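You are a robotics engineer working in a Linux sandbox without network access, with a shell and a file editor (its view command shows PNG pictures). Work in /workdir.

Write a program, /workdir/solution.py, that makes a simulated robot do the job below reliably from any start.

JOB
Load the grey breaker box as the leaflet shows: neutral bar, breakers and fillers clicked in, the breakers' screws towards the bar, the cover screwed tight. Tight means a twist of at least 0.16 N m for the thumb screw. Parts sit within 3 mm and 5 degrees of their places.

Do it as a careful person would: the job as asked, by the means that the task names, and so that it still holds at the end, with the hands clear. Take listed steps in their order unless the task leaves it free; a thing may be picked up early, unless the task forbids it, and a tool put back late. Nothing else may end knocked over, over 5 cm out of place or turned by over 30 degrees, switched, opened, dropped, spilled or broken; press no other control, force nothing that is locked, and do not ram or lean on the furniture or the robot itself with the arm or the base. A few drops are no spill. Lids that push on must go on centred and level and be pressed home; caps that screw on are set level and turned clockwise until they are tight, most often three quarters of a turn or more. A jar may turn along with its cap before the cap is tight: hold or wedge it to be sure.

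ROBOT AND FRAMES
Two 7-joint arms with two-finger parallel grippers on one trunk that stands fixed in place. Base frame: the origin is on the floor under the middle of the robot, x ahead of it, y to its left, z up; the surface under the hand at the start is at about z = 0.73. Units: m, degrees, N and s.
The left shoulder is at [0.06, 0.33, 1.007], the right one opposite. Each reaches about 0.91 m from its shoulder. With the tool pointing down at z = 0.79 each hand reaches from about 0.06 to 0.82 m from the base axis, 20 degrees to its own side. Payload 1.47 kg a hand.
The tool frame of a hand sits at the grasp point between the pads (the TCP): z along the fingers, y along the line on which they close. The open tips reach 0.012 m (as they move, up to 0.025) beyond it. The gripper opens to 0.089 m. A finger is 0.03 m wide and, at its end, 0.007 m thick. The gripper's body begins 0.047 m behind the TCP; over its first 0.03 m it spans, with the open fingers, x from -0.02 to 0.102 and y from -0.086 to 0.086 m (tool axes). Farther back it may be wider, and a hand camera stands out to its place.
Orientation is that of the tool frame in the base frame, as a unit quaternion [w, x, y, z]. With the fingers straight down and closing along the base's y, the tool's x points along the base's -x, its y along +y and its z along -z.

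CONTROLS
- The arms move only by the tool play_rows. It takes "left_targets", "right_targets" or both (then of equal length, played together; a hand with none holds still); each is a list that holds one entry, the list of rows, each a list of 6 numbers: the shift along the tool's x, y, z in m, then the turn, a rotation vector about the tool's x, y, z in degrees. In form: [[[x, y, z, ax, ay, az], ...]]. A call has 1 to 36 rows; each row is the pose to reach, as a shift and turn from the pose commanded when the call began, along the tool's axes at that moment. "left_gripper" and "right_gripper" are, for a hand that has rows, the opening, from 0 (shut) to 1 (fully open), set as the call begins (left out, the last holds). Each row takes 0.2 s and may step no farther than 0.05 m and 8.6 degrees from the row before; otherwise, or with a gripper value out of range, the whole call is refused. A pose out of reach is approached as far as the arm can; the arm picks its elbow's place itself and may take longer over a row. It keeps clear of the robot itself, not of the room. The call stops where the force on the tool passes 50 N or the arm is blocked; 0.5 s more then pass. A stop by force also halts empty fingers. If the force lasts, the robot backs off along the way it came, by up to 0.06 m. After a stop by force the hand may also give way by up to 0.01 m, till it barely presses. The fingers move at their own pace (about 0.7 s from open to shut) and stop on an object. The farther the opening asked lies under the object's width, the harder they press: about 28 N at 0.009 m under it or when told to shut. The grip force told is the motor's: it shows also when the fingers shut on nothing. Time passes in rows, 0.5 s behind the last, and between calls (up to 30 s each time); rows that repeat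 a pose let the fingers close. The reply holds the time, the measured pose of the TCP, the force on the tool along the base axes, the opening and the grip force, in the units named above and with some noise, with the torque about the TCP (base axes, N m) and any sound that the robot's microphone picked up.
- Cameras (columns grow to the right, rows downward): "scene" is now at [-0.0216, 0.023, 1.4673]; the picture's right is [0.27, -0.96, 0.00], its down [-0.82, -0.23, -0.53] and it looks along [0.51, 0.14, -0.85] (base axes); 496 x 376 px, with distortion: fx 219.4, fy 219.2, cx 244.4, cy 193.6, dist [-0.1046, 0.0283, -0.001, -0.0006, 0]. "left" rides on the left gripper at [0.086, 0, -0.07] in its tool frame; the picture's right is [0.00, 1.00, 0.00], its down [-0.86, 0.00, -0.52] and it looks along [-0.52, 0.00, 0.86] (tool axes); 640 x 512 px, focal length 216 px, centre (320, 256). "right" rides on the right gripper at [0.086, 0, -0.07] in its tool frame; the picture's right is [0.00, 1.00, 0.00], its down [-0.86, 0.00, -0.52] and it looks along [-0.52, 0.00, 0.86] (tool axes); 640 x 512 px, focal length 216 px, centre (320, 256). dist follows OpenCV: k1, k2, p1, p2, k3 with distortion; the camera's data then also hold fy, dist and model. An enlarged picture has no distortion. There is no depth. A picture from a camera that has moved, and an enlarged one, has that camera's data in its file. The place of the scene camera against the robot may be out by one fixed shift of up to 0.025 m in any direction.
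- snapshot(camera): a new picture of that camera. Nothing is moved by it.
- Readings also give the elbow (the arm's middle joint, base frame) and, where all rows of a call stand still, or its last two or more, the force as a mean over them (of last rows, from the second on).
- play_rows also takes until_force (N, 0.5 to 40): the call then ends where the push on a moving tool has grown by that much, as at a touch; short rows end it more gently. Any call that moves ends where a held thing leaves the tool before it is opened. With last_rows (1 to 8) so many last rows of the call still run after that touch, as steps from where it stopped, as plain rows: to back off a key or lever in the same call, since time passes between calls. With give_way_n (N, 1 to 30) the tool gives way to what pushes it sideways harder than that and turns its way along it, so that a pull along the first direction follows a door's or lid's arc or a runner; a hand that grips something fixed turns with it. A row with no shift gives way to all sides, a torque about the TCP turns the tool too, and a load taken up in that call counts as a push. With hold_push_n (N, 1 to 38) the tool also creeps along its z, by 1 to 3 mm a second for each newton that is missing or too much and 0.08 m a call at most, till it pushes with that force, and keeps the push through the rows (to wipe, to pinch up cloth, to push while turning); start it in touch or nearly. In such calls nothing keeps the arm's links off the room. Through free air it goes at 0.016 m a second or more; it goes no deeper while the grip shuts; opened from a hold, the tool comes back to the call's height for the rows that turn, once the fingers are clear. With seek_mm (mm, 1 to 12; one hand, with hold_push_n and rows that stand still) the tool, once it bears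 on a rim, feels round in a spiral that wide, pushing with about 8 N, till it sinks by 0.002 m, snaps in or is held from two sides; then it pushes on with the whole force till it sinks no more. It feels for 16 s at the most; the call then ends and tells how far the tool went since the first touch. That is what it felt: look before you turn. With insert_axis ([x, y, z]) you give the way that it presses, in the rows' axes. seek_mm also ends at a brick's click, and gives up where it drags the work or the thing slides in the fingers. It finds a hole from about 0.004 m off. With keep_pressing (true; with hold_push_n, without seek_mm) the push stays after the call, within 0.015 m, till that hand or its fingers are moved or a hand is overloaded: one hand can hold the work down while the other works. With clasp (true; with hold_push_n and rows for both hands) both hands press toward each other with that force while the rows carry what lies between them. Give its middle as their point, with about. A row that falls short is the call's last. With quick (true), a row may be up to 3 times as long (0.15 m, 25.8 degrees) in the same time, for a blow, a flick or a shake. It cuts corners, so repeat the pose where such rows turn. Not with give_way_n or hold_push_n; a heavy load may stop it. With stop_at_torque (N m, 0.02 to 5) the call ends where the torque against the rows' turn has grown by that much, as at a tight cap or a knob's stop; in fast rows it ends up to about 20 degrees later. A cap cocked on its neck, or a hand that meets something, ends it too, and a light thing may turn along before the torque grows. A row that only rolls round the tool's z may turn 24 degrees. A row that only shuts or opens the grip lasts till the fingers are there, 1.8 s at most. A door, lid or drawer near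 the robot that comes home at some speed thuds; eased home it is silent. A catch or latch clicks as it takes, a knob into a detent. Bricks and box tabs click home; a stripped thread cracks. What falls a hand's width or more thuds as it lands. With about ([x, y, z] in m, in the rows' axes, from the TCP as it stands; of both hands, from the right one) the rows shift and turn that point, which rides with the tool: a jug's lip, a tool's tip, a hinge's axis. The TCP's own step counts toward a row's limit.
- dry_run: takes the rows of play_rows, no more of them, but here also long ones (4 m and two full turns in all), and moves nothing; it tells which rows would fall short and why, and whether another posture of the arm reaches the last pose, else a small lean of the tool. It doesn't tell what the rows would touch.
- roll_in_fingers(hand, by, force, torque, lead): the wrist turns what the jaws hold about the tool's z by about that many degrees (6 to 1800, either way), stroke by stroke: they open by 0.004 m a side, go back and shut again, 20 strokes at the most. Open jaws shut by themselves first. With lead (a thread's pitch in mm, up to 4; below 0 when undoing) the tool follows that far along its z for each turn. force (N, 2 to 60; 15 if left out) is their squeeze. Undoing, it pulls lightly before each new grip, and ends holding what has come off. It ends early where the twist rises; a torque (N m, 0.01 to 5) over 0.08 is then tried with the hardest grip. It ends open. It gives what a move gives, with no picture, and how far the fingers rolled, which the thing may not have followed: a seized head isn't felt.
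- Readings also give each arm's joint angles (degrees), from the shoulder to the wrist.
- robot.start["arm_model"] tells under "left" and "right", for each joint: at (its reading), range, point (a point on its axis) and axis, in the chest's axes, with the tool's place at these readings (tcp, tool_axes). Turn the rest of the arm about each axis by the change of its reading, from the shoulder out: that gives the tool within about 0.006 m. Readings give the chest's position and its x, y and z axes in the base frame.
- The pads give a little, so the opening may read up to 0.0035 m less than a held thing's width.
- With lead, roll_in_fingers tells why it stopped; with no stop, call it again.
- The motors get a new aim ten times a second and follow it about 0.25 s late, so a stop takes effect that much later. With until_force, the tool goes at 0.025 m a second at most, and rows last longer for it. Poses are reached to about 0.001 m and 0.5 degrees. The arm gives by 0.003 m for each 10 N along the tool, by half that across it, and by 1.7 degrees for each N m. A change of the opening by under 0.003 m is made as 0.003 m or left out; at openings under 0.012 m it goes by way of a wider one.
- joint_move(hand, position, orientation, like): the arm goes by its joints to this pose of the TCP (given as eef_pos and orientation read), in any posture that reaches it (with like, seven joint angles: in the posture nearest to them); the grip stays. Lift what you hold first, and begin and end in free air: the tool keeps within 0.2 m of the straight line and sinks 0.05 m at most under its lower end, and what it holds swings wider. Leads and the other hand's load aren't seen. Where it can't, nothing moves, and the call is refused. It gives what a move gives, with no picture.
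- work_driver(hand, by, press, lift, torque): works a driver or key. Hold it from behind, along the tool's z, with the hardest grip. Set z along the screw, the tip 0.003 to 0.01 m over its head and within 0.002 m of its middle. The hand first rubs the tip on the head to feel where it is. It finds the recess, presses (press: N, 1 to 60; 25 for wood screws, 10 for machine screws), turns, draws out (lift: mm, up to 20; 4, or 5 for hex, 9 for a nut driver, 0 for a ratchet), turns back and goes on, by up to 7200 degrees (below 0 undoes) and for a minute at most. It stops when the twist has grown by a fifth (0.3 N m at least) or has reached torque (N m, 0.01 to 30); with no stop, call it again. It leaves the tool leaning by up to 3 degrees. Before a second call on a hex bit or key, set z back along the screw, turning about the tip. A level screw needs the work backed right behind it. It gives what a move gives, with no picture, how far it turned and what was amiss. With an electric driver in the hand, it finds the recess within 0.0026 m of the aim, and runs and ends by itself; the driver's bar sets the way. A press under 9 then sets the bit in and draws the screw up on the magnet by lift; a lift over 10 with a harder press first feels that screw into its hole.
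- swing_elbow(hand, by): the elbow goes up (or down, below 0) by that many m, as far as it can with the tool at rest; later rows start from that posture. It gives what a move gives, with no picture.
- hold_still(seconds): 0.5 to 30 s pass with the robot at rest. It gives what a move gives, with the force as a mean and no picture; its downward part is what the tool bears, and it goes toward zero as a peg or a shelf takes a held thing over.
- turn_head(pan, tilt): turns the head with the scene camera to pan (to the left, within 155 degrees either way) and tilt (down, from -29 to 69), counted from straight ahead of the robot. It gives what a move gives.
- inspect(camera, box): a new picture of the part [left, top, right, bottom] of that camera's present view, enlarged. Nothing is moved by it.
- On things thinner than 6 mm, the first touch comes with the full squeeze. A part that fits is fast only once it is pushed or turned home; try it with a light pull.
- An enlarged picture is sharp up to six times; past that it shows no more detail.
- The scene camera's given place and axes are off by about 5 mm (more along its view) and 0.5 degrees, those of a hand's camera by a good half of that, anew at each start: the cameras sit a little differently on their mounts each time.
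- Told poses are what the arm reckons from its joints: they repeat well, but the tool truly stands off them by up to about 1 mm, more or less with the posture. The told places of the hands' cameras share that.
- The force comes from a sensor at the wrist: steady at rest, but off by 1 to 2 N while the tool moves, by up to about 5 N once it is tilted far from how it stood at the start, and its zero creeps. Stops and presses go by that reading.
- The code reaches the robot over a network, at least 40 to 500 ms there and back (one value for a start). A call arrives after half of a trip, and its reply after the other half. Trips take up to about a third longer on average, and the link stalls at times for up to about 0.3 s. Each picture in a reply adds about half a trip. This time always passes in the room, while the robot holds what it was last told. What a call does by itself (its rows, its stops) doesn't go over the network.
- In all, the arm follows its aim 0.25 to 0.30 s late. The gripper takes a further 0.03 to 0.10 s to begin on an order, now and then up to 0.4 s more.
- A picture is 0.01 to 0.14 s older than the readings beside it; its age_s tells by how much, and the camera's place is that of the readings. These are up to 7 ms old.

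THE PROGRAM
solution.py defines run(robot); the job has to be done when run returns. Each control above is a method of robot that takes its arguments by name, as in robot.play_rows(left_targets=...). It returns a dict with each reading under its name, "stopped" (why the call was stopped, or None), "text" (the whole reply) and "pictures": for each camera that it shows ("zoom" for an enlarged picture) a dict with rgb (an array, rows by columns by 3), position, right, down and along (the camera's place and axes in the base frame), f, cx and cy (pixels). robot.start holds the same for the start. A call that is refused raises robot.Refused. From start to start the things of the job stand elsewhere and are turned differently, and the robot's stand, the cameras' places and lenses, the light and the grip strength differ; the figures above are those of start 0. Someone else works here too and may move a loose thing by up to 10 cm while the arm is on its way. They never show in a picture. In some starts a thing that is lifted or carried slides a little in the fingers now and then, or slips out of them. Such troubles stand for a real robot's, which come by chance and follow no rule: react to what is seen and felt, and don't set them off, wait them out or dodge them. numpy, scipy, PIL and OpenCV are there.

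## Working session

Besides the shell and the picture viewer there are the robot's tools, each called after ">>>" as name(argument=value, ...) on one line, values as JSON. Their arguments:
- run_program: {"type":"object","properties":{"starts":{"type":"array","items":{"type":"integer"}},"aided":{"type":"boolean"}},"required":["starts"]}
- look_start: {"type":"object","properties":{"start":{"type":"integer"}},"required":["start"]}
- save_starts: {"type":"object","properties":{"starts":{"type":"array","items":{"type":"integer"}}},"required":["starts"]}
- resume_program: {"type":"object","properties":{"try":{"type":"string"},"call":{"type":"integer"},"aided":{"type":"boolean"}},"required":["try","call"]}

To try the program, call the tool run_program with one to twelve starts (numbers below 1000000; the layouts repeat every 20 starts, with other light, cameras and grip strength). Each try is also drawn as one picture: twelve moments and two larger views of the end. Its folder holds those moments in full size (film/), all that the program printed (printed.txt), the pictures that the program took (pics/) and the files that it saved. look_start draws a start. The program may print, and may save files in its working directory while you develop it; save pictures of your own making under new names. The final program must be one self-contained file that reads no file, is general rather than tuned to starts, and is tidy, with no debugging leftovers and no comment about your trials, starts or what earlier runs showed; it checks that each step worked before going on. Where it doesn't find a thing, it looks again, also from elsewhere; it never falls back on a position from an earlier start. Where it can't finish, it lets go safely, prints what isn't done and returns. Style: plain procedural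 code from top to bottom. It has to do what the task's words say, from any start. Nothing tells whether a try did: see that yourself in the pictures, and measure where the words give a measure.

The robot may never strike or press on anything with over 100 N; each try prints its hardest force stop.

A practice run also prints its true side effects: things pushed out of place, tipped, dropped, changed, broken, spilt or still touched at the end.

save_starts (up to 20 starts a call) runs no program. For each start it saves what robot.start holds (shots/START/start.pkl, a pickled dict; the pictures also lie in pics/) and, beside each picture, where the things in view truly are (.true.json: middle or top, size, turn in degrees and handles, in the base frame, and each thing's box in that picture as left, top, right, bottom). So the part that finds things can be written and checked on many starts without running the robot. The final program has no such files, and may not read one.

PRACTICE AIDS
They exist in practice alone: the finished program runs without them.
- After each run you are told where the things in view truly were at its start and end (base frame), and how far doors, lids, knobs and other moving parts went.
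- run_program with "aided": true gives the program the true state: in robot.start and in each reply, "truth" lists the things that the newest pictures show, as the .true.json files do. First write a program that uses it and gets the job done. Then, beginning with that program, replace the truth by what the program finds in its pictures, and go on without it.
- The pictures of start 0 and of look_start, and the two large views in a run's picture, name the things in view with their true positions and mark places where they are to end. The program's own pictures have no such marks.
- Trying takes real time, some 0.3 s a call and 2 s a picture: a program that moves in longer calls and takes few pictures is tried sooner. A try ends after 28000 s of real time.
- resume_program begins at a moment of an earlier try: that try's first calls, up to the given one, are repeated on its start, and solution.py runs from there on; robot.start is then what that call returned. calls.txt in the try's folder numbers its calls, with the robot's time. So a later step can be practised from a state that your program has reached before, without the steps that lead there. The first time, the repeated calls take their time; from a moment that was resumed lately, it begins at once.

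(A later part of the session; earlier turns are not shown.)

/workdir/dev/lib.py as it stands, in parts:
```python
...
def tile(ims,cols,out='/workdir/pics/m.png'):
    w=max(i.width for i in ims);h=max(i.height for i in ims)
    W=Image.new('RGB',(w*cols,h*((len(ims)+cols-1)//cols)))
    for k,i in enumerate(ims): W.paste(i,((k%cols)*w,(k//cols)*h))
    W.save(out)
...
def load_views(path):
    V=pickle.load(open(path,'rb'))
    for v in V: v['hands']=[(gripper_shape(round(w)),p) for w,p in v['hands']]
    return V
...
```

```bash
cd /workdir && cat src/c_contours.py src/d_clearance.py
```

```text
# ---------------------------------------------------------------- fitting shapes to pictures

CHROMA_WEIGHT = np.array([1.0, 1.6, 1.6])
STEPS = np.arange(-14, 15)


def colour_features(rgb):
    logs = np.log(np.maximum(rgb, 0) + 6.0)
    return np.stack([logs.mean(-1), logs[..., 0] - logs[..., 1], logs[..., 2] - logs[..., 1]], -1)


def pixels(view, points):
    """Columns and rows (array indices) of points of the base frame, and their depths."""
    local = (points - view["camera"][:3, 3]) @ view["camera"][:3, :3]
    depth = np.maximum(local[..., 2], 1e-6)
    return local[..., :2] * (view["f"] / depth)[..., None] + view["centre"], local[..., 2]


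def in_picture(view, spots, depth, margin=3):
    rows, columns = view["rgb"].shape[:2]
    return ((depth > 0.02) & (spots > margin).all(-1)
            & (spots[..., 0] < columns - 1 - margin) & (spots[..., 1] < rows - 1 - margin))


def first_hits(scene, origin, directions):
    """For each ray the index of the thing that it meets first (-1: none), the solid and its colour."""
    nearest = np.full(len(directions), np.inf)
    things, solids = np.full(len(directions), -1), np.zeros(len(directions), int)
    colours = np.full(len(directions), COLOUR_INDEX["wood"])
    for index, (form, pose) in enumerate(scene):
        middle = carry(pose, form["middle"]) - origin
        near = np.flatnonzero(np.linalg.norm(np.cross(directions, middle), axis=1) < form["radius"])
        if not len(near):
            continue
        normals = form["planes"][..., :3].astype(np.float32)
        height = (normals @ carry(inverse(pose), origin) + form["planes"][..., 3]).astype(np.float32)
        slope = np.tensordot((directions[near] @ pose[:3, :3]).astype(np.float32), normals, (1, 2))
        crossing = -height / np.where(slope == 0, 1e-12, slope)
        enter = np.where(slope < 0, crossing, -np.inf).max(2)
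        leave = np.where(slope >= 0, crossing, np.inf).min(2)
        enter[(enter > leave) | (enter < 0.012)] = np.inf
        closer = enter.min(1) < nearest[near]
        rays, which = near[closer], enter.argmin(1)[closer]
        nearest[rays], things[rays], solids[rays] = enter.min(1)[closer], index, which
        colours[rays] = form["colours"][which]
    return things, solids, colours


def outline(form, pose, view, scene):
    """The points on the thing's edges where the picture must change colour.

    Gives the points and their outward normals in the base frame, the change of colour to be
    expected across each, and the solids that they lie on.
    """
    origin = view["camera"][:3, 3]
    points, tangents, first, second = np.moveaxis(form["samples"], 1, 0)
    sight = carry(inverse(pose), origin) - points
    edge = ((first * sight).sum(1) > 0) != ((second * sight).sum(1) > 0)
    normals = unit(np.cross(sight, tangents))
    normals *= np.sign((normals * (first + second)).sum(1))[:, None]
    points, normals = carry(pose, points), normals @ pose[:3, :3].T
    chosen = np.flatnonzero(edge & in_picture(view, *pixels(view, points)))
    points, normals, owners = points[chosen], normals[chosen], form["owners"][chosen]
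    if not len(chosen):
        return points, normals, normals, owners
    rays = np.vstack([unit(points + side * MM * normals - origin) for side in (-0.3, 0.3, 1.5)])
    hits = first_hits([(form, pose)] + scene + view["hands"], origin, rays)
    things, solids, colours = (np.reshape(found, (3, -1)) for found in hits)
    change = (COLOUR_TABLE[colours[1]] - COLOUR_TABLE[colours[0]]) * CHROMA_WEIGHT
    keep = ((things[0] == 0) & (solids[0] == owners) & (np.linalg.norm(change, axis=1) > 0.45)
            & (colours[1] == colours[2]) & (colours[1] != COLOUR_INDEX["hand"]))
    return points[keep], normals[keep], unit(change[keep]), owners[keep]


def probe(form, pose, view, scene, reach):
    """Looks across the outline, up to reach either way, for the expected changes of colour."""
    points, normals, change, owners = outline(form, pose, view, scene)
    if not len(points):
        return None
    spots, depth = pixels(view, points)
    step = np.maximum(reach / 11, 0.45 * depth / view["f"])
    across = pixels(view, points + normals * step[:, None])[0] - spots
    along = across[:, ::-1] * (1, -1)
    level = int(np.clip(np.round(np.log2(np.median(np.linalg.norm(across, axis=1)))), 0, 3))
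    if level not in view["blurred"]:
        view["blurred"][level] = cv2.GaussianBlur(view["rgb"].astype(np.uint16) * 64, (0, 0), 0.7 * 2 ** level)
    profile = 0.0
    for aside in (-1.5, 0.0, 1.5):
        grid = (spots + aside * along)[:, None] + STEPS[:, None] * across[:, None]
        profile += cv2.remap(view["blurred"][level], grid.astype(np.float32), None, cv2.INTER_LINEAR,
                             borderMode=cv2.BORDER_REPLICATE) / (3 * 64)
    features = colour_features(profile) * CHROMA_WEIGHT
    strength = np.einsum("nkc,nc->nk", features[:, 6:] - features[:, :-6], change)
    slope = np.linalg.norm(profile[:, 4:-2] - profile[:, 2:-4], axis=2)
    before, middle, after = slope[:, :-2], slope[:, 1:-1], slope[:, 2:]
    peak = (middle > before) & (middle >= after)
    place = STEPS[4:-4] + 0.5 * (before - after) / np.minimum(before - 2 * middle + after, -1e-6)
    sharpness = middle / np.maximum(slope.max(1, keepdims=True), 1e-6)
    return {"points": points, "normals": normals, "owners": owners, "pixel": depth / view["f"],
            "offsets": np.where(peak, place, 0) * step[:, None], "view": view,
            "strengths": np.where(peak, np.clip(strength[:, 1:-1] / 0.35, 0, 1) ** 2 * sharpness, 0)}


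def settle(probes, levers, prior, pull, reach):
    """The small step that best lays the outlines on the edges found.

    levers tell how far each outline point moves outward for each unknown. prior is the
    stiffness that holds the step to pull. Gives the step and how well each point is matched.
    """
    offsets = np.vstack([p["offsets"] for p in probes])
    strengths = np.vstack([p["strengths"] for p in probes])
    floor = np.maximum(0.35 * MM, 0.55 * np.concatenate([p["pixel"] for p in probes]))
    step = np.zeros(levers.shape[1])
    for width in reach * np.array([0.7, 0.7, 0.5, 0.5, 0.35, 0.35, 0.25, 0.25]):
        sigma = np.maximum(width, floor)
        misses = offsets - (levers @ step)[:, None]
        merits = strengths * np.exp(-0.5 * (misses / sigma[:, None]) ** 2)
        best = np.arange(len(merits)), merits.argmax(1)
        weights = merits[best] / (merits[best] + 0.15) / (3 * sigma) ** 2
        step += np.linalg.solve(levers.T @ (levers * weights[:, None]) + prior,
                                levers.T @ (weights * misses[best]) + prior @ (pull - step))
    misses = offsets - (levers @ step)[:, None]
    return step, (np.sqrt(strengths) * np.exp(-0.5 * (misses / (1.6 * floor[:, None])) ** 2)).max(1)


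def motion_levers(found, pivot):
    return np.hstack([found["normals"], np.cross(found["points"] - pivot, found["normals"])])


def stiffness(shifts, turns, axes=np.eye(3)):
    """A prior from the play (mm and degrees) that is expected along and about the given axes."""
    blocks = np.kron(np.eye(2), axes)
    return blocks @ np.diag(np.r_[np.multiply(shifts, MM), np.radians(turns)] ** -2.0) @ blocks.T


RESTING = stiffness((30, 30, 0.7), (0.15, 0.15, 30))
LOOSE = stiffness((30, 30, 30), (30, 30, 30))


def fit(form, pose, views, scene, prior, reaches=(6, 3, 1.5)):
    """Refines a pose. Gives it with the share of the outline that is matched (0 if out of sight)."""
    start, matched = pose, np.zeros(1)
    for reach in np.multiply(reaches, MM):
        probes = [found for found in (probe(form, pose, view, scene, reach) for view in views) if found]
        if sum(len(found["points"]) for found in probes) < 12:
            return start, 0.0
        pivot = carry(pose, form["middle"])
        step, matched = settle(probes, np.vstack([motion_levers(found, pivot) for found in probes]),
                               prior, step_between(pose, start, form["middle"]), reach)
        pose = nudged(pose, step, pivot)
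    return pose, float(matched.mean())


def fit_mounts(scene, free, views, reaches=(9, 6, 4, 2.5, 1.5)):
    """Finds how the cameras sit on the hands, together with the poses of the first free things of the scene."""
    start, scene = scene, list(scene)
    mounts = {hand: np.eye(4) for hand in HANDS}
    prior = block_diag(*[stiffness((6, 6, 12), (0.6, 0.6, 0.6))] * 2, *[RESTING] * free)
    for reach in np.multiply(reaches, MM):
        probes, levers = [], []
        pivots = [carry(pose, form["middle"]) for form, pose in scene[:free]]
        for view in views:
            view["camera"] = camera = view["told"] @ mounts[view["hand"]]
            for index, pivot in enumerate(pivots):
                found = probe(*scene[index], view, scene[:index] + scene[index + 1:], reach)
                if found:
                    lever = np.zeros((len(found["points"]), 2 + free, 6))
                    lever[:, 2 + index] = motion_levers(found, pivot)
                    lever[:, HANDS.index(view["hand"])] = (-motion_levers(found, camera[:3, 3])
                                                           @ np.kron(np.eye(2), camera[:3, :3]))
                    probes.append(found)
                    levers.append(lever.reshape(len(lever), -1))
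        pull = [step_between(mounts[hand], np.eye(4), np.zeros(3)) for hand in HANDS]
        pull += [step_between(pose, first, form["middle"]) for (form, pose), (_, first) in zip(scene[:free], start)]
        steps = settle(probes, np.vstack(levers), prior, np.concatenate(pull), reach)[0].reshape(-1, 6)
        for hand, step in zip(HANDS, steps):
            mounts[hand] = mounts[hand] @ nudged(np.eye(4), step, np.zeros(3))
        for index, pivot in enumerate(pivots):
            scene[index] = scene[index][0], nudged(scene[index][1], steps[2 + index], pivot)
    for view in views:
        view["camera"] = view["told"] @ mounts[view["hand"]]
    return mounts, [pose for _, pose in scene[:free]]


# ---------------------------------------------------------------- keeping clear

def boxes_of(scene):
    """The plain boxes of (shape, pose) pairs: their middles, axes and half sizes."""
    return (np.vstack([carry(pose, form["box middles"]) for form, pose in scene]),
            np.vstack([np.tile(pose[:3, :3], (len(form["box middles"]), 1, 1)) for form, pose in scene]),
            np.vstack([form["box halves"] for form, _ in scene]))


def clearance(form, poses, scene, limit=0.012):
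    """For each pose of the shape, its least gap to the scene (below 0: they overlap), up to limit."""
    poses = np.reshape(poses, (-1, 4, 4))
    result = np.full(len(poses), limit)
    if not scene or not len(poses):
        return result
    middles, axes, halves = boxes_of(scene)
    for own_middle, own_half in zip(form["box middles"], form["box halves"]):
        offsets = middles[None] - (poses[:, :3, :3] @ own_middle + poses[:, :3, 3])[:, None]
        theirs = np.einsum("pbi,bij->pbj", offsets, axes)
        near = (np.abs(theirs) - halves).max(2) < np.linalg.norm(own_half) + limit
        which, box = np.nonzero(near & (result > -0.003)[:, None])
        own = np.einsum("ni,nij->nj", offsets[which, box], poses[which, :3, :3])
        cosines = np.swapaxes(poses[which, :3, :3], 1, 2) @ axes[box]
        sizes, other = np.abs(cosines), halves[box]
        gaps = np.maximum((np.abs(own) - own_half - np.einsum("nij,nj->ni", sizes, other)).max(1),
                          (np.abs(theirs[which, box]) - other - own_half @ sizes).max(1))
        for i, j in np.ndindex(3, 3):
            i1, i2, j1, j2 = (i + 1) % 3, (i + 2) % 3, (j + 1) % 3, (j + 2) % 3
            gap = (np.abs(own[:, i2] * cosines[:, i1, j] - own[:, i1] * cosines[:, i2, j])
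                   - own_half[i1] * sizes[:, i2, j] - own_half[i2] * sizes[:, i1, j]
                   - other[:, j1] * sizes[:, i, j2] - other[:, j2] * sizes[:, i, j1])
            sine = np.sqrt(np.maximum(1 - cosines[:, i, j] ** 2, 1e-9))
            gaps = np.where(sine > 0.05, np.maximum(gaps, gap / sine), gaps)
        np.minimum.at(result, which, gaps)
    return result
```

```bash
cd /workdir && cat src/e_motion.py src/f_looking.py src/g_finding.py
```

```text
# ---------------------------------------------------------------- moving the arms

SHOULDERS = {"left": np.array([0.06, 0.33, 1.007]), "right": np.array([0.06, -0.33, 1.007])}
FULL_WIDTH = 0.0888


def act(world, control, **arguments):
    reply = getattr(world["robot"], control)(**arguments)
    world["readings"].update(reply)
    return reply


def reading(world, hand, name):
    return np.array(world["readings"][f"{hand}_{name}"])


def tool(world, hand):
    axes = Rotation.from_quat(reading(world, hand, "orientation"), scalar_first=True).as_matrix()
    return frame(axes, reading(world, hand, "eef_pos"))


def wrist_state(hand, poses):
    """About how far the arm is stretched (m) and how its last joint stands (degrees) at these poses."""
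    axis = poses[..., :3, 2]
    out = poses[..., :3, 3] - 0.247 * axis - SHOULDERS[hand]
    across = unit(out - (out * axis).sum(-1, keepdims=True) * axis)
    roll = np.arctan2((across * poses[..., :3, 1]).sum(-1), (across * poses[..., :3, 0]).sum(-1))
    return np.linalg.norm(out - 0.076 * across, axis=-1), (SIDE[hand] * np.degrees(roll) + 195) % 360 - 180


def leaning(direction):
    """The least turn that takes the downward direction to this one."""
    axis = np.cross((0.0, 0.0, -1.0), direction)
    return Rotation.from_rotvec(unit(axis) * np.arctan2(np.linalg.norm(axis), -direction[2])).as_matrix()


def way(start, goal, roll=0.0, step=0.045):
    """Poses along the straight line; the tool rolls the way round that comes nearest to roll."""
    swings = [leaning(pose[:3, 2]) for pose in (start, goal)]
    first, last = (heading(swing.T @ pose[:3, :3] @ DOWN[:3, :3]) for swing, pose in zip(swings, (start, goal)))
    roll += (last - first - roll + 180) % 360 - 180
    swing = rotation_vector(swings[0].T @ swings[1])
    count = int(np.ceil(max(np.linalg.norm(goal[:3, 3] - start[:3, 3]) / step,
                            np.hypot(1.3 * np.degrees(np.linalg.norm(swing)), roll) / 7.5, 1)))
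    return [frame(swings[0] @ Rotation.from_rotvec(share * swing).as_matrix(),
                  start[:3, 3] + share * (goal[:3, 3] - start[:3, 3])) @ turn("z", first + share * roll) @ DOWN
            for share in np.arange(1, count + 1) / count]


def roll_to(world, hand, goal):
    """About how far the tool must roll to reach the goal within the range of its last joint."""
    return SIDE[hand] * (wrist_state(hand, goal)[1] - reading(world, hand, "joint angles")[6])


def rows_for(start, poses):
    steps = inverse(start) @ np.array(poses)
    return [np.hstack([steps[:, :3, 3], np.degrees(rotation_vector(steps[:, :3, :3]))]).round(5).tolist()]


def follow(world, ways, rest=2, **options):
    """Plays the poses given for one hand or both, with some rows of rest. Gives the last reply."""
    length = max(len(poses) for poses in ways.values()) + rest
    ways = {hand: poses + poses[-1:] * (length - len(poses)) for hand, poses in ways.items()}
    for part in np.array_split(np.arange(length), (length + 21) // 22):
        rows = {f"{hand}_targets": rows_for(tool(world, hand), poses[part[0]:part[-1] + 1])
                for hand, poses in ways.items()}
        reply = act(world, "play_rows", **rows, **options)
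        if reply["stopped"]:
            break
    return reply


def move(world, goals, step=0.045, **options):
    """Moves one hand or both straight to their goals."""
    return follow(world, {hand: way(tool(world, hand), goal, roll_to(world, hand, goal), step)
                          for hand, goal in goals.items()}, **options)


def set_fingers(world, widths):
    orders = {f"{hand}_gripper": float(np.clip(width / FULL_WIDTH, 0, 1)) for hand, width in widths.items()}
    return act(world, "play_rows", **{f"{hand}_targets": [[[0.0] * 6] * 3] for hand in widths}, **orders)


# ---------------------------------------------------------------- taking pictures

CAMERA = frame([[0.0, -0.856, -0.517], [1.0, 0.0, 0.0], [0.0, -0.517, 0.856]], (0.086, 0.0, -0.070))


def hand_shapes(world):
    return [(gripper_shape(round(reading(world, hand, "grip_width") / MM)), tool(world, hand)) for hand in HANDS]


def look(world, hand, target=None, radius=0.0):
    """A picture from the hand's camera; with a target, enlarged to the ball of that radius about it."""
    if target is None:
        picture = world["robot"].snapshot(camera=hand)["pictures"][hand]
    else:
        lens = {"camera": tool(world, hand) @ CAMERA @ world["mounts"][hand], "f": world["focus"][hand],
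                "centre": np.array([320.0, 256.0])}
        spot, depth = pixels(lens, np.asarray(target))
        half = np.clip(1.3 * radius * lens["f"] * (1 + ((spot - lens["centre"]) ** 2).sum() / lens["f"] ** 2) ** 0.7
                       / max(depth, 0.02), 55, 315) * np.array([1.0, 0.8])
        corner = np.clip(spot - half, 0, 2 * (lens["centre"] - half))
        box = [int(edge) for edge in np.r_[corner, corner + 2 * half]]
        picture = world["robot"].inspect(camera=hand, box=box)["pictures"]["zoom"]
    axes = Rotation.from_matrix(np.c_[picture["right"], picture["down"], picture["along"]]).as_matrix()
    told = frame(axes, picture["position"])
    return {"rgb": np.asarray(picture["rgb"]), "hand": hand, "told": told, "camera": told @ world["mounts"][hand],
            "f": picture["f"], "centre": np.array([picture["cx"], picture["cy"]]) - 0.5, "blurred": {},
            "hands": hand_shapes(world)}


def hovering(x, y, z, yaw, tip=0.0):
    """The tool pointing down at a point, its camera toward the robot at yaw 0; tip lifts the camera's gaze."""
    return shift(x, y, z) @ turn("z", yaw) @ turn("y", tip) @ DOWN


def sweep(world, stops):
    """Takes a picture with each hand at each stop, given as a pose for the left hand and one for the right."""
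    views = []
    for poses in stops:
        move(world, dict(zip(HANDS, poses)), rest=3)
        views += [look(world, hand) for hand in HANDS]
    return views


def first_stops():
    return [(hovering(0.52, left, 0.99, 270, 10), hovering(0.52, right, 0.99, 90, 10))
            for left, right in ((0.16, -0.34), (0.34, -0.17), (0.54, 0.0))]


def board_stops(board):
    """Stops that show the near half of the board from two more sides."""
    def over(along, back, z, yaw, tip):
        x, y, _ = carry(board, (along, back, 0.0))
        return hovering(min(x, 0.56), y, z, yaw, tip)
    pairs = (-0.08, 0.36), (0.10, 0.54), (0.28, 0.72)
    return ([(over(left, -0.17, 0.95, 180, 12), over(right, -0.17, 0.95, 180, 12)) for left, right in pairs]
            + [(over(left, -0.10, 0.95, 90, 8), over(right, -0.10, 0.95, 270, 8))
               for left, right in ((0.20, 0.70), (0.02, 0.52), (-0.16, 0.34))])


# ---------------------------------------------------------------- finding the things

def sampled(view, image, points):
    """The image's values where a grid of points shows in the view, and whether it shows there."""
    spots, depth = pixels(view, points)
    values = cv2.remap(image, np.clip(spots, -9, 9999).astype(np.float32), None, cv2.INTER_LINEAR)
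    return values, in_picture(view, spots, depth, 1)


def backdrop(view, scene):
    """For each pixel the index of the known thing that it shows (the hands come last) and its colour."""
    rows, columns = view["rgb"].shape[:2]
    grid = np.stack(np.meshgrid(np.arange(1.5, columns, 4), np.arange(1.5, rows, 4)), -1)
    rays = np.dstack([(grid - view["centre"]) / view["f"], np.ones(grid.shape[:2])]).reshape(-1, 3)
    things, _, colours = first_hits(scene + view["hands"], view["camera"][:3, 3],
                                    unit(rays) @ view["camera"][:3, :3].T)
    return [np.kron(found.reshape(grid.shape[:2]), np.ones((4, 4), int)) for found in (things, colours)]


def grown(mask, size):
    return cv2.dilate(mask.astype(np.uint8), np.ones((size, size), np.uint8)) > 0


def find_large(kind, views):
    """Looks over the whole table for the housing or the cover. Gives the pose and its match."""
    form, cell = SHAPES[kind], 0.004
    foot, level, half = {"housing": (BOARD_Z, 0.012, (0.140, 0.050)),
                         "cover": (BOARD_Z + 0.014, COVER_TOP * MM, (0.160, 0.085))}[kind]
    corner = np.array([0.0, -0.6])
    xs, ys = np.meshgrid(*(low + np.arange(0, 1.3, cell) for low in corner))
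    points = np.dstack([xs, ys, np.full(xs.shape, foot + level)])
    total, weight = np.zeros(points.shape), np.full(xs.shape, 1e-9)
    for view in views:
        clear = ~grown(backdrop(view, [])[0] >= 0, 9)
        features = colour_features(cv2.blur(view["rgb"], (3, 3)).astype(np.float32))
        values, shows = sampled(view, np.dstack([features - np.median(features[clear], 0), clear]), points)
        sight = view["camera"][:3, 3] - points
        share = shows * (values[..., 3] > 0.99) * unit(sight)[..., 2] ** 14
        total += values[..., :3] * share[..., None]
        weight += share
    plan = (total / weight[..., None] * CHROMA_WEIGHT).astype(np.float32)
    counts = np.round(np.divide(half, cell)).astype(int)
    xs, ys = np.meshgrid(*(np.arange(-count, count + 1) * cell for count in counts))
    rays = unit(np.c_[xs.ravel(), ys.ravel(), np.full(xs.size, level - 5.0)])
    pattern = COLOUR_TABLE[first_hits([(form, np.eye(4))], np.array([0.0, 0.0, 5.0]), rays)[2]] * CHROMA_WEIGHT
    pattern = cv2.blur(pattern.reshape(*xs.shape, 3).astype(np.float32), (2, 2))
    guesses = []
    for yaw in range(0, 360, 3):
        warp = cv2.getRotationMatrix2D((len(plan) / 2, len(plan) / 2), yaw, 1.0)
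        scores = cv2.matchTemplate(cv2.warpAffine(plan, warp, plan.shape[:2]), pattern, cv2.TM_CCOEFF_NORMED)
        _, score, _, spot = cv2.minMaxLoc(np.where(np.abs(scores) < 0.999, scores, 0))
        place = corner + cell * (cv2.invertAffineTransform(warp) @ np.r_[spot + counts, 1.0])
        guesses.append((score, shift(*place, foot) @ turn("z", yaw)))
    best = max(guesses, key=lambda guess: guess[0])[1]
    flipped = best @ shift(y=2 * SLOT_Y * MM) @ turn("z", 180)
    return max((fit(form, pose, views, [], RESTING, (14, 9, 6, 4)) for pose in (best, flipped)),
               key=lambda found: found[1])
```

```bash
cd /workdir && cat dev/lib.py dev/xlib.py dev/x4.py dev/t3.py dev/build.py
```

```text
import glob, pickle, json, time, sys
for _f in sorted(glob.glob('/workdir/src/[a-y]_*.py')): exec(compile(open(_f).read(), _f, 'exec'))
from PIL import Image, ImageDraw
np.set_printoptions(precision=4,suppress=True,linewidth=200)
_G={}
def oldview(p,mount=np.eye(4)):
    R=np.c_[p['right'],p['down'],p['along']]; u,s,v=np.linalg.svd(R); told=frame(u@v,p['position'])
    hands=[]
    for o in HANDS:
        w=round(p[o+'_w'],3)
        if w not in _G: _G[w]=gripper_shape(round(w*1000))
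        hands.append((_G[w],frame(p[o+'_pose'][1],p[o+'_pose'][0])))
    return dict(rgb=p['rgb'],told=told,camera=told@mount,f=p['f'],centre=np.array([p['cx'],p['cy']])-0.5,blurred={},hands=hands,hand=p['hand'],tag=p['tag'])
def draw(view,scene,sc=1,reach=0.003,found=True):
    I=Image.fromarray(view['rgb']); I=I.resize((int(I.width*sc),int(I.height*sc)),Image.BICUBIC); d=ImageDraw.Draw(I)
    for i,(form,pose) in enumerate(scene):
        f=probe(form,pose,view,scene[:i]+scene[i+1:],reach)
        if not f: continue
        uv=(pixels(view,f['points'])[0]+0.5)*sc
        fl=np.maximum(0.35*MM,0.55*f['pixel'])
        m=(np.sqrt(f['strengths'])*np.exp(-0.5*(f['offsets']/(1.6*fl[:,None]))**2)).max(1)
        for (u,v),k in zip(uv,m): d.ellipse([u-1,v-1,u+1,v+1],fill=(0,255,0) if k>0.5 else (255,0,255))
    return I
def tile(ims,cols,out='/workdir/pics/m.png'):
    w=max(i.width for i in ims);h=max(i.height for i in ims)
    W=Image.new('RGB',(w*cols,h*((len(ims)+cols-1)//cols)))
    for k,i in enumerate(ims): W.paste(i,((k%cols)*w,(k//cols)*h))
    W.save(out)
def truth(i):
    T={}
    for c in ['scene','left','right']:
        for t in json.load(open(f'/workdir/shots/{i%20}/pics/000_{c}.true.json'))['things']: T[(t['name'],tuple(t['centre']))]=t
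    return list(T.values())
def upright(t): return shift(*t['centre'][:2],t['foot_top_z'][0])@turn('z',t['yaw'])
def show(T): return f"{T[:3,3]*1000} rpy {Rotation.from_matrix(T[:3,:3]).as_euler('xyz',degrees=True).round(2)}"
def edge_stats(form,pose,views,scene,reach=0.004,minn=8):
    """offsets of each model edge, by least squares over the views"""
    G={}
    for v in views:
        f=probe(form,pose,v,scene,reach)
        if not f: continue
        mer=f['strengths']*np.exp(-0.5*(f['offsets']/reach)**2); k=mer.argmax(1); r=np.arange(len(k))
        P=carry(inverse(pose),f['points']); N=f['normals']@pose[:3,:3]
        idx=[np.linalg.norm(form['samples'][:,0]-p,axis=1).argmin() for p in P]
        for j,p,n,o,m in zip(idx,P,N,f['offsets'][r,k],mer[r,k]):
            if m<0.3: continue
            t=form['samples'][j,1]; a=abs(t).argmax()
            if abs(t[a])<0.999: continue
            key=tuple('*' if b==a else round(p[b]*1000,1) for b in range(3))
            G.setdefault(key,[]).append(np.r_[n,o])
    for key,A in sorted(G.items(),key=lambda kv:str(kv[0])):
        A=np.array(A)
        if len(A)<minn: continue
        w=np.ones(len(A)); x=np.zeros(3)
        for _ in range(10):
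            H=A[:,:3].T@(A[:,:3]*w[:,None])+0.02*np.eye(3); x=np.linalg.solve(H,A[:,:3].T@(w*A[:,3])); w=1/(1+((A[:,3]-A[:,:3]@x)/0.0003)**2)
        sd=0.3*np.sqrt(np.diag(np.linalg.inv(H)))
        print('  ',[float(k) if k!='*' else k for k in key],len(A),' '.join(f"{'xyz'[b]}={key[b]+x[b]*1000:.2f}({sd[b]:.1f})" for b in range(3) if key[b]!='*'))
def mk(t,r): return frame(Rotation.from_rotvec(np.radians(r)).as_matrix(),np.array(t)/1000)
M15={'left':mk([-1.3,1.66,2.1],[-.09,.075,.015]),'right':mk([-1.54,2.27,3.67],[.134,-.242,.064])}
def crop(view,P,half,scene=(),size=400,gamma=0.75):
    uv,d=pixels(view,np.asarray(P)); w=half*view['f']/d; sc=size/2/w
    A=np.array([[sc,0,size/2-sc*uv[0]],[0,sc,size/2-sc*uv[1]]])
    im=cv2.warpAffine(view['rgb'],A,(size,size),flags=cv2.INTER_CUBIC)
    I=Image.fromarray((255*(im/255.)**gamma).astype(np.uint8)); dr=ImageDraw.Draw(I)
    scene=list(scene)
    for i,(form,pose) in enumerate(scene):
        f=probe(form,pose,view,scene[:i]+scene[i+1:],0.003)
        if not f: continue
        q=pixels(view,f['points'])[0]*sc+A[:,2]
        fl=np.maximum(0.35*MM,0.55*f['pixel'])
        m=(np.sqrt(f['strengths'])*np.exp(-0.5*(f['offsets']/(1.6*fl[:,None]))**2)).max(1)
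        for (u,v),k in zip(q,m): dr.ellipse([u-1,v-1,u+1,v+1],fill=(0,255,0) if k>0.5 else (255,0,255))
    return I
def lying(form,x,y,yaw,side,z=0.742):
    R=turn('z',yaw)@turn('x' if form is SHAPES['bar'] else 'y',90*side); c=carry(R,form['corners']); m=carry(R,form['middle'])
    return shift(x-m[0],y-m[1],z-c[:,2].min())@R
def best_lying(form,x,y,vs):
    res=[]
    for side in (1,-1):
        for yaw in range(0,360,15):
            P,q=fit(form,lying(form,x,y,yaw,side),vs[:3],[],RESTING,(8,4)); res.append((q,P))
    P=max(res,key=lambda r:r[0])[1]
    return fit(form,P,vs,[],RESTING)

def load_views(path):
    V=pickle.load(open(path,'rb'))
    for v in V: v['hands']=[(gripper_shape(round(w)),p) for w,p in v['hands']]
    return V
def named(T,n): return [t for t in T if t['name']==n]


import pickle, time
def slim(v): return dict(v, blurred={}, hands=[(float(f['box middles'][0, 1] * 2000 - 7), p) for f, p in v['hands']])
def new_world(robot):
    return {'robot': robot, 'readings': dict(robot.start), 'mounts': {h: np.eye(4) for h in HANDS}, 'focus': {h: robot.start['pictures'][h]['f'] for h in HANDS}}
def run(robot):
    world = new_world(robot)
    t = [t for t in robot.start['truth'] if t['name'] == 'breaker cover'][0]
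    B = shift(*t['centre'][:2], BOARD_Z) @ turn('z', t['yaw'])
    V = []
    for s in first_stops() + board_stops(B):
        V += sweep(world, [s])
        for h, g in zip(HANDS, s):
            d = apart(tool(world, h), g)
            if d[0] > 0.003 or d[1] > 2 or world['readings']['stopped']: print(len(V), h, np.round(d, 3), world['readings']['stopped'], reading(world, h, 'joint angles'))
            V[-2 + HANDS.index(h)]['q'] = reading(world, h, 'joint angles')
    pickle.dump([slim(v) for v in V], open('log.pkl', 'wb'))
exec(open('/workdir/dev/lib.py').read())
for s in map(int,sys.argv[1:]):
    V=load_views(f'runs/013_start{s}/log.pkl'); T=truth(s); t0=time.time(); P={}
    for k,n in (('housing','breaker housing'),('cover','breaker cover')):
        P[k],q=find_large(k,V[:6]); print(s,k,np.round(step_between(upright(named(T,n)[0]),P[k],np.zeros(3))*[1e3,1e3,1e3,57,57,57],1),round(q,2),round(time.time()-t0,1))
    B=shift(z=-.014)@P['cover']
    M,Q=fit_mounts([(SHAPES[k],P[k]) for k in P]+[(SHAPES['board'],B)],2,V)
    for k,n,p in zip(P,('breaker housing','breaker cover'),Q): print('   ',k,np.round(step_between(upright(named(T,n)[0]),p,np.zeros(3))*[1e3,1e3,1e3,57,57,57],1))
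    print('   ',[show(M[h]) for h in HANDS],round(time.time()-t0,1))
    pickle.dump((M,Q),open(f'runs/013_start{s}/cal.pkl','wb'))
import sys,glob
parts=sorted(glob.glob('/workdir/src/[a-y]_*.py'))+(sys.argv[1:] or ['/workdir/src/z_run.py'])
open('/workdir/solution.py','w').write(''.join(open(p).read() for p in parts))
import py_compile; py_compile.compile('/workdir/solution.py',cfile='/tmp/s.pyc',doraise=True)
print(sum(1 for _ in open('/workdir/solution.py')),'lines')
```

```bash
cd /workdir && cat dev/x0.py dev/x1.py dev/x2.py dev/x3.py; head -40 all.txt; cat shots/0/pics/000_scene.true.json | head -c 1500
```

```text
def insert(world, hand, goal, tag):
    move(world, hand, shift(z=0.09) @ goal); say(world, hand, tag + ' above', goal=shift(z=0.09) @ goal); pic(world, hand, tag)
    move(world, hand, shift(z=0.016) @ goal); pic(world, hand, tag)
    move(world, hand, shift(z=-0.012) @ goal, step=0.002, until_force=4); say(world, hand, tag + ' touch', goal=goal)
    for k in range(12):
        act(world, 'play_rows', **{hand + '_targets': [[[0, 0, 0.0015, 0, 0, 0]] * 2]}); say(world, hand, tag + ' push', goal=goal)
        if reading(world, hand, 'contact_force')[2] > 36: break
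    pic(world, hand, tag)
    act(world, 'play_rows', **{hand + '_targets': [[[0, 0, -0.009, 0, 0, 0]] * 2]}); say(world, hand, tag + ' back', goal=goal)
    act(world, 'play_rows', **{hand + '_targets': [[[0, 0, -0.003, 0, 0, 0]] * 2]}); say(world, hand, tag + ' back', goal=goal)
    set_fingers(world, hand, reading(world, hand, 'grip_width') + 0.012)
    move(world, hand, shift(z=0.1) @ goal); pic(world, hand, tag)
def pick(world, hand, T, w, tag, extra=0.014):
    move(world, hand, shift(z=0.2) @ T @ shift(z=-0.03), T @ shift(z=-0.06), **{hand + '_gripper': min(1, (w + extra) / FULL_WIDTH)})
    move(world, hand, T, step=0.02); say(world, hand, tag + ' at', goal=T)
    set_fingers(world, hand, 0); say(world, hand, tag + ' shut', goal=T); pic(world, hand, tag)
    move(world, hand, shift(z=0.14) @ T); say(world, hand, tag + ' up')
def hand_over(world, GL, GR, w, tag):
    O = meeting(GL, GR, (0.38, 0.05, 0.92))
    move(world, 'right', O @ GR @ shift(z=-0.08), right_gripper=(w + 0.02) / FULL_WIDTH); say(world, 'right', tag + ' pre', goal=O @ GR @ shift(z=-0.08))
    move(world, 'left', O @ GL); say(world, 'left', tag + ' meet', goal=O @ GL)
    for h in HANDS: print(h, reading(world, h, 'joint angles').tolist(), wrist_state(h, tool(world, h)))
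    pic(world, 'left', tag); pic(world, 'right', tag)
    move(world, 'right', O @ GR, step=0.015); say(world, 'right', tag + ' in', goal=O @ GR)
    pic(world, 'left', tag); pic(world, 'right', tag)
    set_fingers(world, 'right', 0); say(world, 'right', tag + ' shut', goal=O @ GR); say(world, 'left', tag + ' shut')
    set_fingers(world, 'left', reading(world, 'left', 'grip_width') + 0.014); say(world, 'right', tag + ' own')
    move(world, 'left', O @ GL @ shift(z=-0.08), shift(0.35, 0.4, 1.0) @ turn('z', 180) @ DOWN); pic(world, 'right', tag)


def insert(world, hand, goal, tag):
    move(world, hand, shift(z=0.09) @ goal); say(world, hand, tag + ' above', goal=shift(z=0.09) @ goal); pic(world, hand, tag)
    move(world, hand, shift(z=0.016) @ goal); pic(world, hand, tag)
    move(world, hand, shift(z=-0.012) @ goal, step=0.002, until_force=4); say(world, hand, tag + ' touch', goal=goal)
    for k in range(12):
        act(world, 'play_rows', **{hand + '_targets': [[[0, 0, 0.0015, 0, 0, 0]] * 2]}); say(world, hand, tag + ' push', goal=goal)
        if reading(world, hand, 'contact_force')[2] > 36: break
    pic(world, hand, tag)
    act(world, 'play_rows', **{hand + '_targets': [[[0, 0, -0.009, 0, 0, 0]] * 2]}); say(world, hand, tag + ' back', goal=goal)
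    act(world, 'play_rows', **{hand + '_targets': [[[0, 0, -0.003, 0, 0, 0]] * 2]}); say(world, hand, tag + ' back', goal=goal)
    set_fingers(world, hand, reading(world, hand, 'grip_width') + 0.012)
    move(world, hand, shift(z=0.1) @ goal); pic(world, hand, tag)
def pick(world, hand, T, w, tag, extra=0.014):
    move(world, hand, shift(z=0.2) @ T @ shift(z=-0.03), T @ shift(z=-0.06), **{hand + '_gripper': min(1, (w + extra) / FULL_WIDTH)})
    move(world, hand, T, step=0.02); say(world, hand, tag + ' at', goal=T)
    set_fingers(world, hand, 0); say(world, hand, tag + ' shut', goal=T); pic(world, hand, tag)
    move(world, hand, shift(z=0.14) @ T); say(world, hand, tag + ' up')
def hand_over(world, GL, GR, w, tag):
    O = meeting(GL, GR, (0.38, 0.05, 0.92))
    move(world, 'right', O @ GR @ shift(z=-0.08), right_gripper=(w + 0.02) / FULL_WIDTH); say(world, 'right', tag + ' pre', goal=O @ GR @ shift(z=-0.08))
    move(world, 'left', O @ GL); say(world, 'left', tag + ' meet', goal=O @ GL)
    for h in HANDS: print(h, reading(world, h, 'joint angles').tolist(), wrist_state(h, tool(world, h)))
    pic(world, 'left', tag); pic(world, 'right', tag)
    move(world, 'right', O @ GR, step=0.015); say(world, 'right', tag + ' in', goal=O @ GR)
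    pic(world, 'left', tag); pic(world, 'right', tag)
    set_fingers(world, 'right', 0); say(world, 'right', tag + ' shut', goal=O @ GR); say(world, 'left', tag + ' shut')
    set_fingers(world, 'left', reading(world, 'left', 'grip_width') + 0.014); say(world, 'right', tag + ' own')
    move(world, 'left', O @ GL @ shift(z=-0.08), shift(0.35, 0.4, 1.0) @ turn('z', 180) @ DOWN); pic(world, 'right', tag)
def run(robot):
    world = {'robot': robot, 'readings': dict(robot.start)}
    H = shift(0.4802, 0.0347, 0.742) @ turn('z', -90)
    bar = shift(0.2689, 0.4031, 0.747) @ turn('z', -81.77) @ turn('x', 90)
    try:
        GL = grasp_pose((0, -1, 0), (0, 0, 1), (-42, -3.5, 8), 16)
        GR = grasp_pose((0, 0, -1), (0, -1, 0), (0, 0, 5), 10)
        for G in (GL, GL @ turn('z', 180)):
            print([clearance(gripper_shape(0.036), [G2], [(gripper_shape(0.03), G)], 0.05) for G2 in (GR, GR @ turn('z', 180))])
        r = robot.dry_run(left_targets=rows_for(tool(world, 'left'), [bar @ GL, shift(x=0.6) @ bar @ GL])); print({k: v for k, v in r.items()})
        GL = grasp_pose((0.5, -0.866, 0), (0, 0, -1), (-36, 3.5, 8), 16)
        print([clearance(gripper_shape(0.036), [G2], [(gripper_shape(0.03), GL)], 0.05) for G2 in (GR, GR @ turn('z', 180))], (bar @ GL)[:3, 0])
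        GR = max((GR, GR @ turn('z', 180)), key=lambda G: clearance(gripper_shape(0.036), [G], [(gripper_shape(0.03), GL)], 0.05)[0])
        pick(world, 'left', bar @ GL, 0.016, 'bar')
        hand_over(world, GL, GR, 0.010, 'bar')
        insert(world, 'right', H @ shift(0, HOLDER_Y * MM, HOLDER_Z * MM) @ GR, 'bar')
        G = grasp_pose((0, 0, -1), (0, 1, 0), (4, 0, 48.5), 44)
        pick(world, 'right', shift(0.305, 0.0695, 0.742) @ turn('z', -90) @ G, 0.044, 'red')
        insert(world, 'right', H @ shift(-2.5 * PITCH * MM, SLOT_Y * MM, SLOT_Z * MM) @ G, 'red')
    finally:
        dump()
def both(world, L, R, step=0.03, **k):
    a, b = way('left', tool(world, 'left'), L, step), way('right', tool(world, 'right'), R, step)
    n = max(len(a), len(b))
    ws = {}
    for h, g in (('left', L), ('right', R)):
        s = tool(world, h); d = np.linalg.norm(g[:3, 3] - s[:3, 3])
        ws[h] = way(h, s, g, d / (n - 0.5))
    return follow(world, ws, **k)
def run(robot):
    world = {'robot': robot, 'readings': dict(robot.start)}
    H = shift(0.4802, 0.0347, 0.742) @ turn('z', -90)
    C = shift(0.4801, 0.3948, 0.756) @ turn('z', -90)
    try:
        G = grasp_pose((0, 0, -1), (0, 1, 0), (0, 63.5, -3), 51)
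        T = C @ G
        move(world, 'left', T @ shift(z=-0.12), T @ shift(z=-0.04), left_gripper=0.8); move(world, 'left', T, step=0.02)
        set_fingers(world, 'left', 0); say(world, 'left', 'shut', goal=T); pic(world, 'left', 'c')
        for z in (0.01, 0.03, 0.10):
            move(world, 'left', shift(z=z) @ T, step=0.01); act(world, 'hold_still', seconds=1.0); say(world, 'left', 'up', goal=shift(z=z) @ T); print(reading(world, 'left', 'wrist_torque'))
        pic(world, 'left', 'c')
        move(world, 'left', shift(z=0.1) @ C @ turn('z', 180) @ G); say(world, 'left', 'turned'); pic(world, 'left', 'c')
        move(world, 'left', shift(z=0.1) @ C @ G, shift(z=0.01) @ T); pic(world, 'left', 'c')
        move(world, 'left', shift(z=-0.01) @ T, step=0.002, until_force=5); say(world, 'left', 'down', goal=T)
        set_fingers(world, 'left', 0.07); pic(world, 'left', 'c'); move(world, 'left', shift(z=0.1) @ T)
        GL = grasp_pose((0, 0, -1), (0, 1, 0), (-149, 0, 11), 50)
        a = np.radians(20)
        GR = grasp_pose((-np.sin(a), 0, -np.cos(a)), (0, 1, 0), (149, 0, 11 + 15 * np.sin(a)), 50)
        print((C @ GL)[:3, 0], (C @ GR)[:3, 0], clearance(gripper_shape(0.07), [C @ GR], [(SHAPES['housing'], H)], 0.05), wrist_state('right', C @ GR), wrist_state('left', C @ GL))
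        move(world, 'left', shift(z=0.1) @ C @ GL, C @ GL @ shift(z=-0.04))
        move(world, 'right', shift(z=0.1) @ C @ GR, C @ GR @ shift(z=-0.04), right_gripper=0.8)
        both(world, C @ GL, C @ GR, 0.02); say(world, 'right', 'at', goal=C @ GR)
        act(world, 'play_rows', left_targets=[[[0.] * 6] * 3], right_targets=[[[0.] * 6] * 3], left_gripper=0, right_gripper=0)
        for h in HANDS: say(world, h, 'shut')
        D = H @ shift(z=0.056)
        for P in (shift(z=0.09) @ C, shift(z=0.048) @ D, shift(z=0.015) @ D):
            both(world, P @ GL, P @ GR)
            for h, G in (('left', GL), ('right', GR)): say(world, h, 'carry', goal=P @ G)
            pic(world, 'left', 'd'); pic(world, 'right', 'd')
        both(world, shift(z=-0.008) @ D @ GL, shift(z=-0.008) @ D @ GR, 0.002, until_force=5)
        for h, G in (('left', GL), ('right', GR)): say(world, h, 'down', goal=D @ G)
        act(world, 'play_rows', left_targets=[[[0.] * 6] * 3], right_targets=[[[0.] * 6] * 3], left_gripper=0.8, right_gripper=0.8)
        both(world, shift(z=0.12) @ D @ GL, shift(z=0.12) @ D @ GR)
        move(world, 'left', shift(0.35, 0.4, 1.0) @ turn('z', 180) @ DOWN)
        for k, (sx, sy) in enumerate([(0.4593, -0.1944), (0.5113, -0.1944)]):
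            G = grasp_pose((0, 0, -1), (0, 1, 0), (0, 0, 14.5), 23)
            pick(world, 'right', shift(sx, sy, 0.749) @ G, 0.023, 'screw')
            hole = H @ shift(0.1465, (-0.0715, 0.0715)[k], 0.065) @ turn('z', 270)
            move(world, 'right', shift(z=0.05) @ hole @ G, shift(z=0.006) @ hole @ G); pic(world, 'right', 's')
            move(world, 'right', shift(z=-0.015) @ hole @ G, step=0.002, until_force=3); say(world, 'right', 'touch', goal=hole @ G)
            for j in range(5):
                r = act(world, 'roll_in_fingers', hand='right', by=360, lead=1.0, torque=0.22); say(world, 'right', 'roll', goal=hole @ G)
                if j == 0 and k == 0: print({a: b for a, b in r.items() if 'left' not in a and 'right_' not in a and a != 'text'})
                if r['stopped']: break
            pic(world, 'right', 's')
            move(world, 'right', shift(z=0.08) @ tool(world, 'right'))
        G = grasp_pose((0, 0, -1), (0, 1, 0), (0, 0, 18.5), 26)
        F = shift(0.3683, -0.2173, 0.742)
        pick(world, 'right', F @ turn('z', 180) @ G, 0.026, 'filler')
        insert(world, 'right', H @ shift(4.5 * PITCH * MM, 0.015, 0.0565) @ G, 'filler')
    finally:
        dump()
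def run(robot):
    world = {'robot': robot, 'readings': dict(robot.start)}
    H = shift(0.4802, 0.0347, 0.742) @ turn('z', -90)
    G = grasp_pose((0, 0, -1), (0, 1, 0), (0, 0, 15.5), 23)
    for k, tq in enumerate((0.22, 0.3)):
        hole = H @ shift(0.1465, (-0.0715, 0.0715)[k], 0.065 - 0.0088) @ turn('z', 270)
        move(world, 'right', shift(z=0.08) @ hole @ G, right_gripper=0.4); move(world, 'right', hole @ G)
        for j in range(3):
            r = act(world, 'roll_in_fingers', hand='right', by=1800, lead=1.0, torque=tq); say(world, 'right', 'roll', goal=hole @ G)
            print({a: b for a, b in r.items() if 'left' not in a and 'right_' not in a and 'chest' not in a and a != 'text'}, reading(world, 'right', 'wrist_torque'))
        pic(world, 'right', 's')
        move(world, 'right', shift(z=0.08) @ tool(world, 'right'))
    dump()
== 0 [0.4281, 0.1752, 1.0283] [0.5499, -0.2953, 1.0222] [15.9, 58.3] [0.0, 0.0001, 1.0069] [0.0, 0.0, 1.0, 0.0] [0.0, 0.0, 1.0, 0.0]
   breaker housing [0.5, -0.026, 0.773] [0.32, 0.17, 0.062] 82.0 0 [0.742, 0.804] []
   breaker cover [0.506, 0.346, 0.77] [0.328, 0.178, 0.029] -91.0 0 [0.756, 0.785] []
   neutral bar [0.315, 0.365, 0.747] [0.11, 0.01, 0.016] -30.0 90 [0.742, 0.752] []
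   double breaker [0.314, 0.451, 0.767] [0.05, 0.075, 0.073] -6.0 90 [0.742, 0.792] []
   twenty amp breaker [0.324, 0.025, 0.778] [0.025, 0.075, 0.073] -91.0 0 [0.742, 0.815] []
   fifteen amp breaker [0.327, 0.145, 0.778] [0.025, 0.075, 0.073] -91.0 0 [0.742, 0.815] []
   twenty amp breaker [0.285, -0.124, 0.754] [0.025, 0.075, 0.073] 114.0 90 [0.742, 0.767] []
   twenty amp breaker [0.362, 0.219, 0.754] [0.025, 0.075, 0.073] -174.0 90 [0.742, 0.767] []
   fifteen amp breaker [0.257, 0.071, 0.754] [0.025, 0.075, 0.073] -177.0 90 [0.742, 0.767] []
   fifteen amp breaker [0.325, 0.085, 0.778] [0.025, 0.075, 0.073] -91.0 0 [0.742, 0.815] []
   filler plate [0.32, -0.175, 0.755] [0.025, 0.054, 0.027] -91.0 0 [0.742, 0.769] []
   filler plate [0.293, -0.279, 0.755] [0.025, 0.054, 0.027] 170.0 0 [0.742, 0.769] []
   thumb screw [0.472, -0.243, 0.761] [0.023, 0.023, 0.025] -91.0 0 [0.749, 0.774] []
   thumb screw [0.524, -0.244, 0.761] [0.023, 0.023, 0.025] -91.0 0 [0.749, 0.774] []
   thumb screw [0.471, -0.295, 0.761] [0.023, 0.023, 0.025] -91.0 0 [0.749, 0.774] []
   thumb screw [0.523, -0.296, 0.761] [0.023, 0.023, 0.025] -91.0 0 [0.749, 0.774] []
== 1 [0.4206, 0.1933, 1.0711] [0.3776, -0.103, 1.0842] [14.8, 56.7] [-0.0, -0.0001, 1.007] [0.001, 0.0, 1.0, 0.0] [0.0, -0.001, 1.0, 0.0]
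   breaker housing [0.556, 0.047, 0.773] [0.32, 0.17, 0.062] -93.0 0 [0.742, 0.804] []
   breaker cover [0.574, 0.406, 0.77] [0.328, 0.178, 0.029] -93.0 0 [0.756, 0.785] []
   neutral bar [0.395, 0.541, 0.747] [0.11, 0.01, 0.016] 116.0 90 [0.742, 0.752] []
   double breaker [0.366, 0.405, 0.767] [0.05, 0.075, 0.073] 180.0 90 [0.742, 0.792] []
   twenty amp breaker [0.383, 0.091, 0.778] [0.025, 0.075, 0.073] -93.0 0 [0.742, 0.815] []
   fifteen amp breaker [0.389, 0.211, 0.778] [0.025, 0.075, 0.073] -93.0 0 [0.742, 0.815] []
   twenty amp breaker [0.312, 0.044, 0.754] [0.025, 0.075, 0.073] 179.0 90 [0.742, 0.767] []
   twenty amp breaker [0.417, 0.282, 0.754] [0.025, 0.075, 0.073] 40.0 90 [0.742, 0.767] []
   fifteen amp breaker [0.349, -0.237, 0.754] [0.025, 0.075, 0.073] -14.0 90 [0.742, 0.767] []
   fifteen amp breaker [0.406, 0.155, 0.754] [0.025, 0.075, 0.073] -56.0 90 [0.742, 0.767] []
   filler plate [0.462, -0.146, 0.755] [0.025, 0.054, 0.027] 80.0 0 [0.742, 0.769] []
   filler plate [0.408, -0.123, 0.755] [0.025, 0.054, 0.027] 173.0 0 [0.742, 0.769] []
   thumb screw [0.523, -0.181, 0.761] [0.023, 0.023, 0.025] -93.0 0 [0.749, 0.774] []
   thumb screw [0.575, -0.184, 0.761] [0.023, 0.023, 0.025] -93.0 0 [0.749, 0.774] []
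   thumb screw [0.52, -0.233, 0.761] [0.023, 0.023, 0.025] -93.0 0 [0.749, 0.774] []
   thumb screw [0.572, -0.235, 0.761] [0.023, 0.023, 0.025] -93.0 0 [0.749, 0.774] []
== 2 [0.4329, 0.1632, 0.9953] [0.4002, -0.2321, 1.0546] [11.2, 56.6] [-0.0001, -0.0, 1.007] [0.0, 0.0, 1.0, 0.0] [0.001, 0.0, 1.0, 0.0]
   breaker housing [0.557, 0.02, 0.773] [0.32, 0.17, 0.062] -90.0 0 [0.742, 0.804] []
   breaker cover [0.554, 0.38, 0.77] [0.328, 0.178, 0.029] -90.0 0 [0.756, 0.785] []
   neutral bar [0.332, 0.484, 0.747] [0.11, 0.01, 0.016] 86.0 90 [0.742, 0.752] []
   double breaker [0.403, 0.308, 0.767] [0.05, 0.075, 0.073] 99.0 90 [0.742, 0.792] []
   twenty amp breaker [0.382, 0.054, 0.778] [0.025, 0.075, 0.073] -90.0 0 [0.742, 0.815] []
{"time_s": 0.0, "things": [{"name": "breaker housing", "centre": [0.5, -0.026, 0.773], "size": [0.32, 0.17, 0.062], "yaw": 82.0, "tilt": 0, "foot_top_z": [0.742, 0.804], "box": [249, 152, 343, 222]}, {"name": "breaker cover", "centre": [0.506, 0.346, 0.77], "size": [0.328, 0.178, 0.029], "yaw": -91.0, "tilt": 0, "foot_top_z": [0.756, 0.785], "box": [162, 142, 251, 193]}, {"name": "neutral bar", "centre": [0.315, 0.365, 0.747], "size": [0.11, 0.01, 0.016], "yaw": -30.0, "tilt": 90, "foot_top_z": [0.742, 0.752], "box": [173, 194, 198, 215]}, {"name": "double breaker", "centre": [0.314, 0.451, 0.767], "size": [0.05, 0.075, 0.073], "yaw": -6.0, "tilt": 90, "foot_top_z": [0.742, 0.792], "box": [152, 183, 178, 207]}, {"name": "twenty amp breaker", "centre": [0.324, 0.025, 0.778], "size": [0.025, 0.075, 0.073], "yaw": -91.0, "tilt": 0, "foot_top_z": [0.742, 0.815], "box": [267, 210, 280, 235]}, {"name": "fifteen amp breaker", "centre": [0.327, 0.145, 0.778], "size": [0.025, 0.075, 0.073], "yaw": -91.0, "tilt": 0, "foot_top_z": [0.742, 0.815], "box": [234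, 202, 247, 226]}, {"name": "twenty amp breaker", "centre": [0.285, -0.124, 0.754], "size": [0.025, 0.075, 0.073], "yaw": 114.0, "tilt": 90, "foot_top_z": [0.742, 0.767], "box": [299, 232, 324, 258]}, {"name": "twenty amp breaker", "centre": [0.362, 0.219, 0.754], "size": [0.025, 0.075, 0.073], "yaw": -174.0, "tilt": 90, "foot_top_z": [0.742, 0.767], "box": [213, 194, 235, 213]}, {"name": "fifteen amp breaker", "centre": [0.257, 0.07
```

View /workdir/start0/pics/000_scene.png

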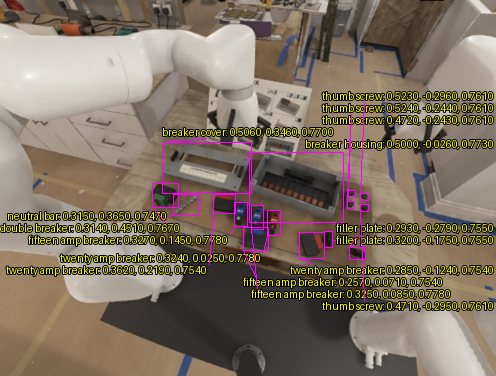

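```bash
cd /workdir && cat > dev/t4.py <<'E'
exec(open('/workdir/dev/lib.py').read())
V=load_views(f'runs/013_start{sys.argv[1]}/log.pkl')
tile([Image.fromarray(V[int(i)]['rgb']) for i in sys.argv[2:]],3)
E
python dev/t4.py 25 0 1 2 6 7 8 12 13 14
```

```text
(no output)
```

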